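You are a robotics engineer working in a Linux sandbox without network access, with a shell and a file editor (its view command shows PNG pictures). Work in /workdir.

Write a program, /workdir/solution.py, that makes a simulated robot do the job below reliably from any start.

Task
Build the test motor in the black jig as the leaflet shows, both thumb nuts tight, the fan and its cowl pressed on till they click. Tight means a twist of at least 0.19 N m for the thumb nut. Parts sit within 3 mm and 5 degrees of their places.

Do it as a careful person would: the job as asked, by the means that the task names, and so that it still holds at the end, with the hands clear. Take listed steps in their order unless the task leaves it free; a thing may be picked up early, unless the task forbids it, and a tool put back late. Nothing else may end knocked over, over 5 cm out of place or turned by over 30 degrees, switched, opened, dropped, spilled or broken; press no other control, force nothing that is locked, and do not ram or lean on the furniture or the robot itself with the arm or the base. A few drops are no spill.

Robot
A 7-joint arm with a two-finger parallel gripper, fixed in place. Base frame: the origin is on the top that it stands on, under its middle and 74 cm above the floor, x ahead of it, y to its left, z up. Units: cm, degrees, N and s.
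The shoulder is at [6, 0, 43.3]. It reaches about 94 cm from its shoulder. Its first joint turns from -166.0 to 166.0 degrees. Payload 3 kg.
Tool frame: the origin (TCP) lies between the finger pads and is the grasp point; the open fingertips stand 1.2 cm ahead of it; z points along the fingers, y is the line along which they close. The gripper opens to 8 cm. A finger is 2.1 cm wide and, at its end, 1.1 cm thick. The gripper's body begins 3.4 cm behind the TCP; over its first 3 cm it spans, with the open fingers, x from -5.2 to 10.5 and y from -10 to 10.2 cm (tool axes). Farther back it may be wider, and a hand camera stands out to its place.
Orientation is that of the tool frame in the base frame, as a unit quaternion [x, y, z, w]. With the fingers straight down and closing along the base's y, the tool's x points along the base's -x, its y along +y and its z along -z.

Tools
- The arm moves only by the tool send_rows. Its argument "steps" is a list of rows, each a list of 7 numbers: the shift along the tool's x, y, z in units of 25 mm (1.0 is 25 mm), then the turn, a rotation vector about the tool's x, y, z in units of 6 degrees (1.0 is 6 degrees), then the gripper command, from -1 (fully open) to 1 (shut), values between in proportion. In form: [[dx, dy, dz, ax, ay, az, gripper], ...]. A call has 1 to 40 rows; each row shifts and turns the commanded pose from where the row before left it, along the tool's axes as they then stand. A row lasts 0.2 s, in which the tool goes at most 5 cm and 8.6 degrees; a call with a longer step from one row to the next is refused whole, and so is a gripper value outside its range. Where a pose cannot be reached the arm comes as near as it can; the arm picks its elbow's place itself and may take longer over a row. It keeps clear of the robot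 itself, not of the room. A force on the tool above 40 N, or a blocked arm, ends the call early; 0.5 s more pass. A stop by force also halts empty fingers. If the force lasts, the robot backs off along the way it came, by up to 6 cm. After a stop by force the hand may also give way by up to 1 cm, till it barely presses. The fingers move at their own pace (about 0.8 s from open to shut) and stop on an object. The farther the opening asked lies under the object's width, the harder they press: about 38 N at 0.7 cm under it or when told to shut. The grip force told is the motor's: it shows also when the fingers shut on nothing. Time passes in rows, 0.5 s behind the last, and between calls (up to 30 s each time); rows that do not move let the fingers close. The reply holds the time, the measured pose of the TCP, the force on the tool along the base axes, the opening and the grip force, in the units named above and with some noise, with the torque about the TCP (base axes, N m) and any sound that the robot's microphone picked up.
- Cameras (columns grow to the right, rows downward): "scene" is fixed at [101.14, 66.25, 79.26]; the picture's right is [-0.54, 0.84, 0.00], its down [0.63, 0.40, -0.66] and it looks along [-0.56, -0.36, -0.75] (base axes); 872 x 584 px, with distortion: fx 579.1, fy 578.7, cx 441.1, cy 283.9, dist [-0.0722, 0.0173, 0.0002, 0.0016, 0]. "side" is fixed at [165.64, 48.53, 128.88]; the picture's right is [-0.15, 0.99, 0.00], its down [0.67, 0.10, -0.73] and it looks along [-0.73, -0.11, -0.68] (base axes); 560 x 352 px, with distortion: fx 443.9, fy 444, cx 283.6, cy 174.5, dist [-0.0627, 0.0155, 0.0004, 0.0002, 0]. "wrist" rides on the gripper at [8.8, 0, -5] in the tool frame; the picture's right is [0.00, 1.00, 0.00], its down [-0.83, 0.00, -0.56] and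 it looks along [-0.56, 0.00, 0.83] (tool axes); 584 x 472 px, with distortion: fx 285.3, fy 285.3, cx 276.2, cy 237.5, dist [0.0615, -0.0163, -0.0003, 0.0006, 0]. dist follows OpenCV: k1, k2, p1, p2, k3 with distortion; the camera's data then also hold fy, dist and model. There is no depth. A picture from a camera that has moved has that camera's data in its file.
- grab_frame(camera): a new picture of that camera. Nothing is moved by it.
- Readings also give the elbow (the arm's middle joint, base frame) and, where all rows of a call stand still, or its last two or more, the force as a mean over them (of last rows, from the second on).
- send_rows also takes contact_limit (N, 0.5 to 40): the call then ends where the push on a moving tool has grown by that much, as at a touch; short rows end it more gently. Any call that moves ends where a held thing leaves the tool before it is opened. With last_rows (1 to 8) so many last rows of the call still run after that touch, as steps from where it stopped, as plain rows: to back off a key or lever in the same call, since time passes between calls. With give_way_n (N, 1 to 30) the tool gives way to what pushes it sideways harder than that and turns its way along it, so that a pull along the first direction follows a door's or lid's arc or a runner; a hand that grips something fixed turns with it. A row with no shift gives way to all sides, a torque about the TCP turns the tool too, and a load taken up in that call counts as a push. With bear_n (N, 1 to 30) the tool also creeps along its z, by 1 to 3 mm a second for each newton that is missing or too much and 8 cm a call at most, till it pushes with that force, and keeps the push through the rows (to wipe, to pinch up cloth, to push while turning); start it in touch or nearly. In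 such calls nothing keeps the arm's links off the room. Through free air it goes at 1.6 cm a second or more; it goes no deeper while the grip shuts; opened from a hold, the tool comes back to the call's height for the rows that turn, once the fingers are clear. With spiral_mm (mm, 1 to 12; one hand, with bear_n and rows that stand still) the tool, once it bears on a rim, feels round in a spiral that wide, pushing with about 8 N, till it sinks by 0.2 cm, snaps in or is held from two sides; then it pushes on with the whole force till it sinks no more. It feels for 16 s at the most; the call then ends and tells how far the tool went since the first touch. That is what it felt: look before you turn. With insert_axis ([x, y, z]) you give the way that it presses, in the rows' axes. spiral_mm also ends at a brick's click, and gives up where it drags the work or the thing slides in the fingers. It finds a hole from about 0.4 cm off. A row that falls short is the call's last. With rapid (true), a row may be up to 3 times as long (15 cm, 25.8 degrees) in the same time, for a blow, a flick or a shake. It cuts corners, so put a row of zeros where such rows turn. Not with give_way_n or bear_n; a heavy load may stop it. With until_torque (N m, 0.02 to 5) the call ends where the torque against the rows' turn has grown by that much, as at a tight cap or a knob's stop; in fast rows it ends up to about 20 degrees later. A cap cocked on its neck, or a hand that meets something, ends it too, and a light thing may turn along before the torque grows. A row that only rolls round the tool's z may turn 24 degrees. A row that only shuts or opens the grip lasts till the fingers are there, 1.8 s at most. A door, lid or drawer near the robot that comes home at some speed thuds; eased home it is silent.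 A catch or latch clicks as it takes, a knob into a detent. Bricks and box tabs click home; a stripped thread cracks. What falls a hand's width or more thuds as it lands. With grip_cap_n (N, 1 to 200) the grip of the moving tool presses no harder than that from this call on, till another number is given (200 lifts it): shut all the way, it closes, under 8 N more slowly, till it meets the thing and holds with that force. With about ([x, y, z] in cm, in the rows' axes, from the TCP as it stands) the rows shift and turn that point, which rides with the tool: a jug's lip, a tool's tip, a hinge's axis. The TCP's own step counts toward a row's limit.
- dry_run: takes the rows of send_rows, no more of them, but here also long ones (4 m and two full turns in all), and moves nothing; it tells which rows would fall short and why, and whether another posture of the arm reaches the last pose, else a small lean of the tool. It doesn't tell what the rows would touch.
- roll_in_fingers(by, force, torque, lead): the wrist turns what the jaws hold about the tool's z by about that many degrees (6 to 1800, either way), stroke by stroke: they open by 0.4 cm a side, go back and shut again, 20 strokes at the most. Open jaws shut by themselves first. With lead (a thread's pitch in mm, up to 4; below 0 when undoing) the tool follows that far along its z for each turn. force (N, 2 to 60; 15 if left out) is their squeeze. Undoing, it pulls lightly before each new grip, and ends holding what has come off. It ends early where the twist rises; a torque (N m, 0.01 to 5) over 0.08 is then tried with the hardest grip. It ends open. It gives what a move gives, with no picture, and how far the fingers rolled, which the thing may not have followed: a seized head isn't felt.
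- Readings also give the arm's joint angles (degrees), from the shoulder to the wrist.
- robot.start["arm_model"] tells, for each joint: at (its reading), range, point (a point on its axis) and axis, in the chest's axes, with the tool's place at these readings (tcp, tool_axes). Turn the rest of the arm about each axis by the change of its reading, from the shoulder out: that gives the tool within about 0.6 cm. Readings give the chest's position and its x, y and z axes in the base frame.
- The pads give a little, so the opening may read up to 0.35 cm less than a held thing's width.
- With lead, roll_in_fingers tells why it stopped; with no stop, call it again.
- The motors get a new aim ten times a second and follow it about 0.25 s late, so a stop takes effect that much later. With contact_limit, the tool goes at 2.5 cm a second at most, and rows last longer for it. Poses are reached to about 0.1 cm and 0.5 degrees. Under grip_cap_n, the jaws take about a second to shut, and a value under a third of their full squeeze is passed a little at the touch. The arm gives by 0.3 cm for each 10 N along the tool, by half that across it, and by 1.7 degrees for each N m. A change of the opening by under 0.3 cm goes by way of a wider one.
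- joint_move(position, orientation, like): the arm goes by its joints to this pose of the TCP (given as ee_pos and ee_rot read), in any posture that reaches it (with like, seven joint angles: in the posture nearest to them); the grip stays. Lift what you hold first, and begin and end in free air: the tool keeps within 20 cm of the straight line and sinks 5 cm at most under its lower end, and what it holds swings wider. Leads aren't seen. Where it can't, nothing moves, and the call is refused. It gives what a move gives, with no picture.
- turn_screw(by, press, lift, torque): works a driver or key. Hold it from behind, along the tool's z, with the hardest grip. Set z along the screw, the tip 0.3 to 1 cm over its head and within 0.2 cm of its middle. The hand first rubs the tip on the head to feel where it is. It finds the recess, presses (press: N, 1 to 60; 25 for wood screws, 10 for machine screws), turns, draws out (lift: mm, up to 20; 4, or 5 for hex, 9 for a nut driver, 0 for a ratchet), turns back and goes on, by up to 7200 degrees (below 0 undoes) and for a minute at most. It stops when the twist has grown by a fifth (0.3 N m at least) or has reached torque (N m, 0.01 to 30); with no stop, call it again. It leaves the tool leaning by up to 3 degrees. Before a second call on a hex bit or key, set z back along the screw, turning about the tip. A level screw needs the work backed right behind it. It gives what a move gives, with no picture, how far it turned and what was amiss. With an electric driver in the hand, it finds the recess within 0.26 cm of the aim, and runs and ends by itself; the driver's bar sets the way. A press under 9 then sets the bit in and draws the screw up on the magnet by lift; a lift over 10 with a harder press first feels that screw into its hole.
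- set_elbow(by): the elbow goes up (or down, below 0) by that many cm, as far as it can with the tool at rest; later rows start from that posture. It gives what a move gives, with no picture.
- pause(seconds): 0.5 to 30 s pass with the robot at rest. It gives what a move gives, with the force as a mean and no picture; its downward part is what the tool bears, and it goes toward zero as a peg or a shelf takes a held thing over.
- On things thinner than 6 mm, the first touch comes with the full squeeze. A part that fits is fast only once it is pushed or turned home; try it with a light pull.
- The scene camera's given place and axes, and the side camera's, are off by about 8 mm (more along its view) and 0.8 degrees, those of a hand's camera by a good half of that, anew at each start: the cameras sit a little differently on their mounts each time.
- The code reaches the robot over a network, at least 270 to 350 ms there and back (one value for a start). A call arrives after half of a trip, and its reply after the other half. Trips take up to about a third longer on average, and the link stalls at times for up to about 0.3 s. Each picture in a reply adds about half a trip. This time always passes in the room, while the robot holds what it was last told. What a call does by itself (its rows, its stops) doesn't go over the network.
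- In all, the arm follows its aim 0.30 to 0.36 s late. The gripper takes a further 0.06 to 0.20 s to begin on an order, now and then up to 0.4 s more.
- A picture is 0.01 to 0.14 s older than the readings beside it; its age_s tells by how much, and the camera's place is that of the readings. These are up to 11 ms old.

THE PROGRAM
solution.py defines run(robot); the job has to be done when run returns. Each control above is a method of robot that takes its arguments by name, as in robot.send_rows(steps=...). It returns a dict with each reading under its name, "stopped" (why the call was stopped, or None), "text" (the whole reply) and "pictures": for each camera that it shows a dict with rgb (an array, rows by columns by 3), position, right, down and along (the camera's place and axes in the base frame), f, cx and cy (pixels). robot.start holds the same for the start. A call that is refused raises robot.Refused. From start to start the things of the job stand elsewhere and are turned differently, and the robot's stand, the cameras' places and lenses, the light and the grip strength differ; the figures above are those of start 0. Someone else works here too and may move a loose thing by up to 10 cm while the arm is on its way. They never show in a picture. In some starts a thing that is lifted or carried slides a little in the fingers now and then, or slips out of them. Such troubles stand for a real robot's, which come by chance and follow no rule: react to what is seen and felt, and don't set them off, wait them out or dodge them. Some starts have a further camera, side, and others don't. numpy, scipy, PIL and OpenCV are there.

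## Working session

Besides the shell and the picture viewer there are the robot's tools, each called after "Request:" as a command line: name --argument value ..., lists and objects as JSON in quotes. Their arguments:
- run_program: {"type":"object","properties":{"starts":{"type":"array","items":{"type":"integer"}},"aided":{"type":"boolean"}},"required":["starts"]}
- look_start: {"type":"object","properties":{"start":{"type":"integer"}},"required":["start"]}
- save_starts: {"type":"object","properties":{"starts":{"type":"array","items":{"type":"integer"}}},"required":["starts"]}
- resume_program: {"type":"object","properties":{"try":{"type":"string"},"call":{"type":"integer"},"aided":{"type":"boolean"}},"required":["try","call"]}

Start 0 reads:
clock: 0.0
ee_pos: [51.13, -0.23, 31.9]
ee_rot: [0.0, 1.0, 0.001, 0.0]
contact_force: [0.5, 0.1, 0.1]
torque: [0.04, -0.01, -0.02]
grip_width: 8.0
gripper_force: 0.1
joint angles: [3.6, -6.7, -4.0, 144.7, -0.7, 42.0, 0.1]
elbow: [10.37, -0.27, 75.64]
chest position: [0.03, -0.04, 43.33]
chest axes: [[1.0, 0.0002, 0.0], [-0.0002, 1.0, 0.0], [0.0, 0.0, 1.0]]
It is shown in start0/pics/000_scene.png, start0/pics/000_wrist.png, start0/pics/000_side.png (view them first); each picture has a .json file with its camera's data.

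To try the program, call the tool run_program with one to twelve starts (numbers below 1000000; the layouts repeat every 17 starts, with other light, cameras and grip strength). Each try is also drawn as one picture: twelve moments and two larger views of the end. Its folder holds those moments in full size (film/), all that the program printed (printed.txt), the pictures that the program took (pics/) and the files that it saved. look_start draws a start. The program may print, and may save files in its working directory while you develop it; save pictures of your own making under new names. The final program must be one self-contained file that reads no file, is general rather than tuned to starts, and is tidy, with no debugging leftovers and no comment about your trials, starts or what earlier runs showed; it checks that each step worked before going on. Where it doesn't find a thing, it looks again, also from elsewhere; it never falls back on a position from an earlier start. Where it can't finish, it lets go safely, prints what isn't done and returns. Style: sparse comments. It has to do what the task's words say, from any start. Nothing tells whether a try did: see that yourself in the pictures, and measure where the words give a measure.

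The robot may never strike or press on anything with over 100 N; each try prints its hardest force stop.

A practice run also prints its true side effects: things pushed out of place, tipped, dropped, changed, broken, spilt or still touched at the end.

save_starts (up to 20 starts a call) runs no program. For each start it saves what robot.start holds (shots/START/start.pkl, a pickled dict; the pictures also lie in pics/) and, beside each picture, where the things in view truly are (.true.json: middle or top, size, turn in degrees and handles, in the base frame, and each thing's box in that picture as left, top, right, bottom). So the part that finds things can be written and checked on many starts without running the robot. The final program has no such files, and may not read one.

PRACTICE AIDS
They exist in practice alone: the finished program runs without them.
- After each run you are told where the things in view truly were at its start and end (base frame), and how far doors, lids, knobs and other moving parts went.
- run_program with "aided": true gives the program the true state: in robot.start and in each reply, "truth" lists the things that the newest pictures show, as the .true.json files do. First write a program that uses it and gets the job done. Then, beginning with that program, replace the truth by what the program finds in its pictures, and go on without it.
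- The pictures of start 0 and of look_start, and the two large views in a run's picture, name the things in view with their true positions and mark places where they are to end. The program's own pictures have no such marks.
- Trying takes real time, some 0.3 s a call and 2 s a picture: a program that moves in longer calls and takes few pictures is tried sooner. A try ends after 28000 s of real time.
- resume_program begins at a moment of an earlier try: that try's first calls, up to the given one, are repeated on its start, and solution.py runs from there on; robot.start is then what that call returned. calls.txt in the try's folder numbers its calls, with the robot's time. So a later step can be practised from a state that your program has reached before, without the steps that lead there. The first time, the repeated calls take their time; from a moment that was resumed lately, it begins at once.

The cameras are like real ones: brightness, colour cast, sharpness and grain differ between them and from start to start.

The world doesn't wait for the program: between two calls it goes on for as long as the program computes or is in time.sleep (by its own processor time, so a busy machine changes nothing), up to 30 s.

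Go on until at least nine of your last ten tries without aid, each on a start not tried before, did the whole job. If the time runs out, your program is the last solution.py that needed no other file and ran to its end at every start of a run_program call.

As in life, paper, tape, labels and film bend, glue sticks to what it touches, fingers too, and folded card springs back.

```bash
cd /workdir; ls -laR . | head -50; cat start0/pics/*.json; nproc; free -g; python3 -c "import cv2,sys;print(cv2.__version__,sys.version)"; pip list 2>/dev/null
```

```text
.:
total 16
drwxr-xr-x  4 agent agent 4096 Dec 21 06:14 .
drwxr-xr-x 22 root  root  4096 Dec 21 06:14 ..
drwxr-xr-x  2 agent agent 4096 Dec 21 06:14 pics
drwxr-xr-x  3 agent agent 4096 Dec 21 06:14 start0

./pics:
total 8
drwxr-xr-x 2 agent agent 4096 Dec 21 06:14 .
drwxr-xr-x 4 agent agent 4096 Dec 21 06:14 ..

./start0:
total 12
drwxr-xr-x 3 agent agent 4096 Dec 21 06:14 .
drwxr-xr-x 4 agent agent 4096 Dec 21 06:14 ..
drwxr-xr-x 2 agent agent 4096 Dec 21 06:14 pics

./start0/pics:
total 1184
drwxr-xr-x 2 agent agent   4096 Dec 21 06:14 .
drwxr-xr-x 3 agent agent   4096 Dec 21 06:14 ..
-rw-r--r-- 1 agent agent    274 Jan  1  1970 000_scene.json
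-rw-r--r-- 1 agent agent 619134 Jan  1  1970 000_scene.png
-rw-r--r-- 1 agent agent    275 Jan  1  1970 000_side.json
-rw-r--r-- 1 agent agent 270265 Jan  1  1970 000_side.png
-rw-r--r-- 1 agent agent    273 Jan  1  1970 000_wrist.json
-rw-r--r-- 1 agent agent 297279 Jan  1  1970 000_wrist.png
{"position": [101.14, 66.25, 79.26], "right": [-0.5397, 0.8418, 0.0], "down": [0.6289, 0.4032, -0.6647], "along": [-0.5596, -0.3588, -0.7471], "f": 579.1, "cx": 441.1, "cy": 283.9, "fy": 578.7, "dist": [-0.0722, 0.0173, 0.0002, 0.0016, 0], "model": "radial", "age_s": 0.072}{"position": [165.64, 48.53, 128.88], "right": [-0.1452, 0.9894, 0.0], "down": [0.6727, 0.0988, -0.7333], "along": [-0.7255, -0.1065, -0.6799], "f": 443.9, "cx": 283.6, "cy": 174.5, "fy": 444.0, "dist": [-0.0627, 0.0155, 0.0004, 0.0002, 0], "model": "radial", "age_s": 0.105}{"position": [42.45, -0.27, 36.89], "right": [-0.0001, 1.0, -0.0004], "down": [0.8266, 0.0002, 0.5628], "along": [0.5628, -0.0003, -0.8266], "f": 285.3, "cx": 276.2, "cy": 237.5, "fy": 285.3, "dist": [0.0615, -0.0163, -0.0003, 0.0006, 0], "model": "radial", "age_s": 0.035}2
               total        used        free      shared  buff/cache   available
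Mem:               3           0           3           0           0           3
Swap:              0           0           0
4.12.0 3.13.15 (main, Aug  5 2026, 12:25:43) [GCC 15.3.0]
```

View /workdir/start0/pics/000_scene.png

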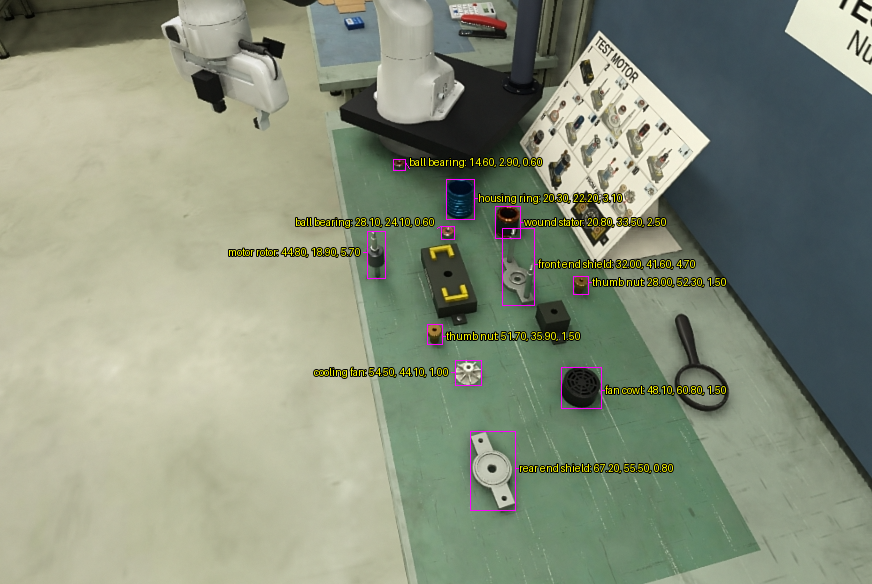

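View /workdir/start0/pics/000_wrist.png

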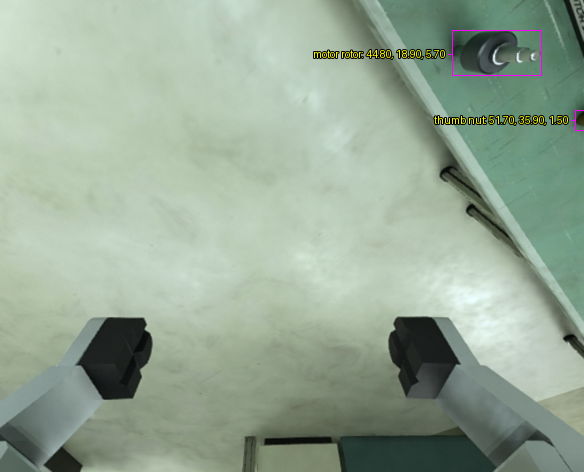

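View /workdir/start0/pics/000_side.png

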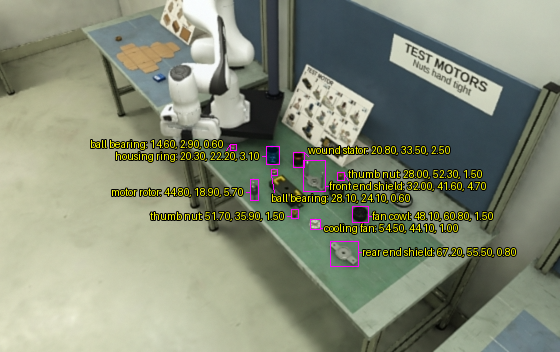

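Request:
save_starts --starts '[0,1,2,3,4,5,6,7,8,9,10,11,12,13,14,15,16]'

```text
shots/0: start.pkl, pics/000_scene.true.json, pics/000_wrist.true.json, pics/000_side.true.json
shots/1: start.pkl, pics/000_scene.true.json, pics/000_wrist.true.json, pics/000_side.true.json
shots/2: start.pkl, pics/000_scene.true.json, pics/000_wrist.true.json, pics/000_side.true.json
shots/3: start.pkl, pics/000_scene.true.json, pics/000_wrist.true.json, pics/000_side.true.json
shots/4: start.pkl, pics/000_scene.true.json, pics/000_wrist.true.json, pics/000_side.true.json
shots/5: start.pkl, pics/000_scene.true.json, pics/000_wrist.true.json, pics/000_side.true.json
shots/6: start.pkl, pics/000_scene.true.json, pics/000_wrist.true.json, pics/000_side.true.json
shots/7: start.pkl, pics/000_scene.true.json, pics/000_wrist.true.json, pics/000_side.true.json
shots/8: start.pkl, pics/000_scene.true.json, pics/000_wrist.true.json, pics/000_side.true.json
shots/9: start.pkl, pics/000_scene.true.json, pics/000_wrist.true.json, pics/000_side.true.json
shots/10: start.pkl, pics/000_scene.true.json, pics/000_wrist.true.json, pics/000_side.true.json
shots/11: start.pkl, pics/000_scene.true.json, pics/000_wrist.true.json, pics/000_side.true.json
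shots/12: start.pkl, pics/000_scene.true.json, pics/000_wrist.true.json, pics/000_side.true.json
shots/13: start.pkl, pics/000_scene.true.json, pics/000_wrist.true.json, pics/000_side.true.json
shots/14: start.pkl, pics/000_scene.true.json, pics/000_wrist.true.json, pics/000_side.true.json
shots/15: start.pkl, pics/000_scene.true.json, pics/000_wrist.true.json, pics/000_side.true.json
shots/16: start.pkl, pics/000_scene.true.json, pics/000_wrist.true.json, pics/000_side.true.json
```

```bash
cd /workdir; ls -R shots | head -40; cat shots/0/pics/*scene*.true.json; python3 -c "
import pickle
d=pickle.load(open('shots/0/start.pkl','rb'))
for k,v in d.items():
    if k=='pictures':
        for c,p in v.items(): print(c,{a:(b if a!='rgb' else b.shape) for a,b in p.items()})
    else: print(k,v)
"
```

```text
shots:
0
1
10
11
12
13
14
15
16
2
3
4
5
6
7
8
9

shots/0:
pics
start.pkl

shots/0/pics:
000_scene.json
000_scene.png
000_scene.true.json
000_side.json
000_side.png
000_side.true.json
000_wrist.json
000_wrist.png
000_wrist.true.json

shots/1:
pics
start.pkl

shots/1/pics:
000_scene.json
{"time_s": 0.0, "things": [{"name": "front end shield", "centre": [32.0, 41.6, 4.7], "size": [11.4, 5.7, 9.4], "yaw": 47.0, "tilt": 0, "foot_top_z": [0.0, 9.4], "box": [502, 228, 534, 305]}, {"name": "ball bearing", "centre": [14.6, 2.9, 0.6], "size": [2.6, 2.6, 1.2], "yaw": 13.0, "tilt": 0, "foot_top_z": [0.0, 1.2], "box": [393, 159, 405, 170]}, {"name": "wound stator", "centre": [20.8, 33.5, 2.5], "size": [4.6, 4.6, 5.0], "yaw": 15.0, "tilt": 0, "foot_top_z": [0.0, 5.0], "box": [495, 206, 520, 238]}, {"name": "motor rotor", "centre": [44.8, 18.9, 5.7], "size": [3.1, 3.1, 11.3], "yaw": 28.0, "tilt": 0, "foot_top_z": [0.0, 11.3], "box": [367, 231, 385, 278]}, {"name": "ball bearing", "centre":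 [28.1, 24.1, 0.6], "size": [2.6, 2.6, 1.2], "yaw": -167.0, "tilt": 0, "foot_top_z": [0.0, 1.2], "box": [441, 226, 454, 239]}, {"name": "housing ring", "centre": [20.3, 22.2, 3.1], "size": [5.6, 5.6, 6.2], "yaw": -136.0, "tilt": 0, "foot_top_z": [0.0, 6.2], "box": [446, 179, 474, 219]}, {"name": "rear end shield", "centre": [67.2, 55.5, 0.8], "size": [11.4, 5.7, 1.6], "yaw": -130.0, "tilt": 0, "foot_top_z": [0.0, 1.6], "box": [470, 431, 515, 510]}, {"name": "thumb nut", "centre": [28.0, 52.3, 1.5], "size": [2.5, 2.5, 3.0], "yaw": 26.0, "tilt": 0, "foot_top_z": [0.0, 3.0], "box": [573, 276, 588, 294]}, {"name": "thumb nut", "centre": [51.7, 35.9, 1.5], "size": [2.5, 2.5, 3.0], "yaw": 139.0, "tilt": 0, "foot_top_z": [0.0, 3.0], "box": [427, 324, 442, 344]}, {"name": "cooling fan", "centre": [54.5, 44.1, 1.0], "size": [4.2, 4.2, 2.0], "yaw": 175.0, "tilt": 0, "foot_top_z": [0.0, 2.0], "box": [455, 360, 481, 385]}, {"name": "fan cowl", "centre": [48.1, 60.8, 1.5], "size": [5.7, 5.7, 3.0], "yaw": 16.0, "tilt": 0, "foot_top_z": [0.0, 3.0], "box": [561, 367, 601, 408]}]}stopped None
text clock: 0.0
ee_pos: [51.13, -0.23, 31.9]
ee_rot: [0.0, 1.0, 0.001, 0.0]
contact_force: [0.5, 0.1, 0.1]
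torque: [0.04, -0.01, -0.02]
grip_width: 8.0
gripper_force: 0.1
joint angles: [3.6, -6.7, -4.0, 144.7, -0.7, 42.0, 0.1]
elbow: [10.37, -0.27, 75.64]
chest position: [0.03, -0.04, 43.33]
chest axes: [[1.0, 0.0002, 0.0], [-0.0002, 1.0, 0.0], [0.0, 0.0, 1.0]]
clock 0.0
ee_pos [51.13, -0.23, 31.9]
ee_rot [0.0, 1.0, 0.001, 0.0]
contact_force [0.5, 0.1, 0.1]
torque [0.04, -0.01, -0.02]
grip_width 8.0
gripper_force 0.1
joint angles [3.6, -6.7, -4.0, 144.7, -0.7, 42.0, 0.1]
elbow [10.37, -0.27, 75.64]
chest position [0.03, -0.04, 43.33]
chest axes [[1.0, 0.0002, 0.0], [-0.0002, 1.0, 0.0], [0.0, 0.0, 1.0]]
scene {'position': array([101.14,  66.25,  79.26]), 'right': array([-0.5397,  0.8418,  0.    ]), 'down': array([ 0.6289,  0.4032, -0.6647]), 'along': array([-0.5596, -0.3588, -0.7471]), 'f': 579.1, 'cx': 441.1, 'cy': 283.9, 'fy': 578.7, 'dist': array([-0.0722,  0.0173,  0.0002,  0.0016,  0.    ]), 'model': 'radial', 'age_s': 0.072, 'rgb': (584, 872, 3)}
wrist {'position': array([42.45, -0.27, 36.89]), 'right': array([-1.e-04,  1.e+00, -4.e-04]), 'down': array([8.266e-01, 2.000e-04, 5.628e-01]), 'along': array([ 5.628e-01, -3.000e-04, -8.266e-01]), 'f': 285.3, 'cx': 276.2, 'cy': 237.5, 'fy': 285.3, 'dist': array([ 0.0615, -0.0163, -0.0003,  0.0006,  0.    ]), 'model': 'radial', 'age_s': 0.035, 'rgb': (472, 584, 3)}
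side {'position': array([165.64,  48.53, 128.88]), 'right': array([-0.1452,  0.9894,  0.    ]), 'down': array([ 0.6727,  0.0988, -0.7333]), 'along': array([-0.7255, -0.1065, -0.6799]), 'f': 443.9, 'cx': 283.6, 'cy': 174.5, 'fy': 444.0, 'dist': array([-0.0627,  0.0155,  0.0004,  0.0002,  0.    ]), 'model': 'radial', 'age_s': 0.105, 'rgb': (352, 560, 3)}
```

```bash
cd /workdir; mkdir -p v; cat > mont.py <<'E'
import cv2,numpy as np,sys
def mont(ims,cols,out=None):
    h=max(i.shape[0] for i in ims);w=max(i.shape[1] for i in ims)
    rows=(len(ims)+cols-1)//cols
    M=np.zeros((rows*h,cols*w,3),np.uint8)
    for k,i in enumerate(ims):
        if i.ndim==2:i=cv2.cvtColor(i,cv2.COLOR_GRAY2BGR)
        M[k//cols*h:k//cols*h+i.shape[0],k%cols*w:k%cols*w+i.shape[1]]=i
    if out:cv2.imwrite(out,M)
    return M
E
python3 -c "
from mont import *
ims=[cv2.imread(f'shots/{i}/pics/000_scene.png') for i in range(17)]
for i,m in enumerate(ims): cv2.putText(m,str(i),(10,40),0,1.3,(0,0,255),3)
mont(ims[1:5],2,'v/a.png');mont(ims[5:9],2,'v/b.png');mont(ims[9:13],2,'v/c.png');mont(ims[13:17],2,'v/d.png')
cv2.imwrite('v/e.png',cv2.resize(ims[0][20:280,500:730],None,fx=4,fy=4,interpolation=cv2.INTER_CUBIC))
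"; python3 - <<'E'
import json,pickle
import numpy as np
for i in range(17):
    d=pickle.load(open(f'/workdir/shots/{i}/start.pkl','rb'))
    t=json.load(open(f'/workdir/shots/{i}/pics/000_scene.true.json'))['things']
    print(i,d['ee_pos'],list(d['pictures']),d['pictures']['scene']['position'],d['pictures']['scene']['rgb'].shape,d['pictures']['wrist']['rgb'].shape,d['pictures']['wrist']['f'])
    print('   ',' | '.join(f"{x['name'].split()[-1][:5]} {x['centre'][0]:.0f},{x['centre'][1]:.0f} {x['size'][0]}x{x['size'][2]}" for x in t))
E
```

```text
0 [51.13, -0.23, 31.9] ['scene', 'wrist', 'side'] [101.14  66.25  79.26] (584, 872, 3) (472, 584, 3) 285.3
    shiel 32,42 11.4x9.4 | beari 15,3 2.6x1.2 | stato 21,34 4.6x5.0 | rotor 45,19 3.1x11.3 | beari 28,24 2.6x1.2 | ring 20,22 5.6x6.2 | shiel 67,56 11.4x1.6 | nut 28,52 2.5x3.0 | nut 52,36 2.5x3.0 | fan 54,44 4.2x2.0 | cowl 48,61 5.7x3.0
1 [50.06, 3.3, 33.28] ['scene', 'wrist', 'side'] [104.16  51.39  88.51] (584, 872, 3) (472, 584, 3) 285.3
    shiel 45,25 11.4x9.4 | beari 77,10 2.6x1.2 | stato 84,28 4.6x5.0 | rotor 33,7 3.1x11.3 | beari 66,28 2.6x1.2 | ring 86,13 5.6x6.2 | shiel 62,6 11.4x1.6 | nut 23,7 2.5x3.0 | nut 34,14 2.5x3.0 | fan 17,1 4.2x2.0 | cowl 30,26 5.7x3.0 | leafl 67,-16 42.0x26.5
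2 [50.6, 24.09, 25.45] ['scene', 'wrist', 'side'] [114.96   3.7   83.46] (584, 872, 3) (472, 584, 3) 285.3
    shiel 76,-20 11.4x9.4 | beari 57,-17 2.6x1.2 | stato 62,6 4.6x5.0 | rotor 43,-14 3.1x11.3 | beari 34,2 2.6x1.2 | ring 84,-5 5.6x6.2 | shiel 14,-23 11.4x1.6 | nut 56,-11 2.5x3.0 | nut 29,1 2.5x3.0 | fan 24,7 4.2x2.0 | cowl 32,-7 5.7x3.0
3 [38.43, 31.09, 30.13] ['scene', 'wrist', 'side'] [134.44 -56.87  95.4 ] (584, 872, 3) (472, 584, 3) 285.3
    shiel 28,-3 11.4x9.4 | beari 38,-10 2.6x1.2 | stato 42,-4 4.6x5.0 | rotor 60,-11 3.1x11.3 | beari 60,25 2.6x1.2 | ring 45,18 5.6x6.2 | shiel 75,24 11.4x1.6 | nut 90,2 2.5x3.0 | nut 51,-4 2.5x3.0 | fan 72,14 4.2x2.0 | cowl 70,5 5.7x3.0 | leafl 30,34 42.0x26.5
4 [46.56, -13.53, 31.25] ['scene', 'wrist', 'side'] [35.04 90.23 71.05] (584, 872, 3) (472, 584, 3) 285.3
    shiel 50,16 11.4x9.4 | beari 27,33 2.6x1.2 | stato 36,44 4.6x5.0 | rotor 21,-16 3.1x11.3 | beari 45,32 2.6x1.2 | ring 47,47 5.6x6.2 | shiel 30,-7 11.4x1.6 | nut 33,13 2.5x3.0 | nut 40,20 2.5x3.0 | fan 17,9 4.2x2.0 | cowl 39,10 5.7x3.0 | glass 38,-18 19.0x1.8 | leafl 66,5 42.0x26.5
5 [26.56, 40.67, 30.68] ['scene', 'wrist', 'side'] [69.02 91.18 71.23] (584, 872, 3) (472, 584, 3) 285.3
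    shiel 54,25 11.4x9.4 | beari 51,60 2.6x1.2 | stato 63,39 4.6x5.0 | rotor 51,13 3.1x11.3 | beari 35,19 2.6x1.2 | ring 57,54 5.6x6.2 | shiel 35,42 11.4x1.6 | nut 16,16 2.5x3.0 | nut 21,30 2.5x3.0 | fan 6,15 4.2x2.0 | cowl 24,8 5.7x3.0
6 [45.88, 13.7, 25.47] ['scene', 'wrist', 'side'] [125.12  26.87  70.93] (584, 872, 3) (472, 584, 3) 285.3
    shiel 43,15 11.4x9.4 | beari 38,-14 2.6x1.2 | stato 28,-4 4.6x5.0 | rotor 74,9 3.1x11.3 | beari 49,-8 2.6x1.2 | ring 31,7 5.6x6.2 | shiel 71,19 11.4x1.6 | nut 64,-6 2.5x3.0 | nut 60,3 2.5x3.0 | fan 72,-11 4.2x2.0 | cowl 86,8 5.7x3.0 | leafl 29,37 42.0x26.5 | glass 71,35 19.0x1.8
7 [48.27, -2.84, 27.84] ['scene', 'wrist', 'side'] [106.6   49.43  67.55] (584, 872, 3) (472, 584, 3) 285.3
    shiel 78,10 11.4x9.4 | beari 85,-4 2.6x1.2 | stato 77,-4 4.6x5.0 | rotor 62,-10 3.1x11.3 | beari 63,-20 2.6x1.2 | ring 67,-26 5.6x6.2 | shiel 32,-6 11.4x1.6 | nut 15,4 2.5x3.0 | nut 28,8 2.5x3.0 | fan 34,6 4.2x2.0 | cowl 28,-24 5.7x3.0
8 [46.93, -28.92, 32.86] ['scene', 'wrist', 'side'] [96.4  25.28 91.63] (584, 872, 3) (472, 584, 3) 285.3
    shiel 58,-9 11.4x9.4 | beari 68,0 2.6x1.2 | stato 76,15 4.6x5.0 | rotor 44,-2 3.1x11.3 | beari 34,8 2.6x1.2 | ring 81,-6 5.6x6.2 | shiel 51,15 11.4x1.6 | nut 12,11 2.5x3.0 | nut 29,6 2.5x3.0 | fan 39,13 4.2x2.0 | cowl 27,-13 5.7x3.0 | leafl 67,-31 42.0x26.5 | glass 24,-30 19.0x1.8
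9 [45.29, 32.9, 29.57] ['scene', 'wrist', 'side'] [114.51  24.94  81.96] (584, 872, 3) (472, 584, 3) 285.3
    shiel 79,-10 11.4x9.4 | beari 88,2 2.6x1.2 | stato 65,-9 4.6x5.0 | rotor 66,-18 3.1x11.3 | beari 38,-7 2.6x1.2 | ring 90,-13 5.6x6.2 | shiel 54,-17 11.4x1.6 | nut 21,-18 2.5x3.0 | nut 57,4 2.5x3.0 | fan 42,-14 4.2x2.0 | cowl 44,6 5.7x3.0
10 [48.42, -2.98, 28.93] ['scene', 'wrist', 'side'] [ 36.97 -95.54  87.24] (584, 872, 3) (472, 584, 3) 285.3
    shiel 38,-28 11.4x9.4 | beari 22,-42 2.6x1.2 | stato 6,-29 4.6x5.0 | rotor 46,-51 3.1x11.3 | beari 24,-25 2.6x1.2 | ring 19,-30 5.6x6.2 | shiel 37,-56 11.4x1.6 | nut 50,-59 2.5x3.0 | nut 45,-66 2.5x3.0 | fan 64,-53 4.2x2.0 | cowl 62,-39 5.7x3.0 | leafl 41,-1 42.0x26.5
11 [9.97, -39.86, 29.18] ['scene', 'wrist', 'side'] [138.47 -54.7   93.36] (584, 872, 3) (472, 584, 3) 285.3
    shiel 43,-49 11.4x9.4 | beari 46,-41 2.6x1.2 | stato 70,-49 4.6x5.0 | rotor 29,-16 3.1x11.3 | beari 66,-36 2.6x1.2 | ring 62,-22 5.6x6.2 | shiel 26,-6 11.4x1.6 | nut 39,-4 2.5x3.0 | nut 25,-27 2.5x3.0 | fan 11,12 4.2x2.0 | cowl 24,11 5.7x3.0 | leafl 19,-50 42.0x26.5 | glass -4,-24 19.0x1.8
12 [21.06, 38.44, 29.21] ['scene', 'wrist', 'side'] [122.64  56.36 120.92] (584, 872, 3) (472, 584, 3) 285.3
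    shiel 51,15 11.4x9.4 | beari 86,13 2.6x1.2 | stato 52,38 4.6x5.0 | rotor 56,6 3.1x11.3 | beari 64,35 2.6x1.2 | ring 75,19 5.6x6.2 | shiel 34,27 11.4x1.6 | nut 70,31 2.5x3.0 | nut 40,37 2.5x3.0 | fan 9,18 4.2x2.0 | cowl 36,2 5.7x3.0
13 [46.95, -2.67, 31.07] ['scene', 'wrist', 'side'] [52.92 99.83 80.56] (584, 872, 3) (472, 584, 3) 285.3
    shiel 50,25 11.4x9.4 | beari 47,44 2.6x1.2 | stato 59,63 4.6x5.0 | rotor 46,10 3.1x11.3 | beari 55,41 2.6x1.2 | ring 64,44 5.6x6.2 | shiel 25,8 11.4x1.6 | nut 32,-4 2.5x3.0 | nut 35,17 2.5x3.0 | fan 20,26 4.2x2.0 | cowl 40,0 5.7x3.0 | glass 45,-11 19.0x1.8 | leafl 74,22 42.0x26.5
14 [29.15, 45.39, 31.43] ['scene', 'wrist', 'side'] [103.44  54.79  80.08] (584, 872, 3) (472, 584, 3) 285.3
    shiel 74,15 11.4x9.4 | beari 60,38 2.6x1.2 | stato 84,20 4.6x5.0 | rotor 32,35 3.1x11.3 | beari 56,18 2.6x1.2 | ring 61,5 5.6x6.2 | shiel 19,30 11.4x1.6 | nut 35,20 2.5x3.0 | nut 48,14 2.5x3.0 | fan 12,17 4.2x2.0 | cowl 50,6 5.7x3.0
15 [47.98, 7.03, 27.69] ['scene', 'wrist', 'side'] [90.68 56.5  91.49] (584, 872, 3) (472, 584, 3) 285.3
    shiel 30,47 11.4x9.4 | beari 35,11 2.6x1.2 | stato 21,39 4.6x5.0 | rotor 23,29 3.1x11.3 | beari 24,23 2.6x1.2 | ring 39,17 5.6x6.2 | shiel 66,49 11.4x1.6 | nut 39,40 2.5x3.0 | nut 56,60 2.5x3.0 | fan 49,58 4.2x2.0 | cowl 40,63 5.7x3.0
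16 [44.11, -20.28, 34.4] ['scene', 'wrist', 'side'] [104.04 -70.6   64.49] (584, 872, 3) (472, 584, 3) 285.3
    shiel 56,-56 11.4x9.4 | beari 47,-58 2.6x1.2 | stato 36,-69 4.6x5.0 | rotor 14,-31 3.1x11.3 | beari 47,-50 2.6x1.2 | ring 46,-40 5.6x6.2 | shiel 3,-22 11.4x1.6 | nut 20,-29 2.5x3.0 | nut 35,-28 2.5x3.0 | fan 28,-22 4.2x2.0 | cowl 23,-49 5.7x3.0
```

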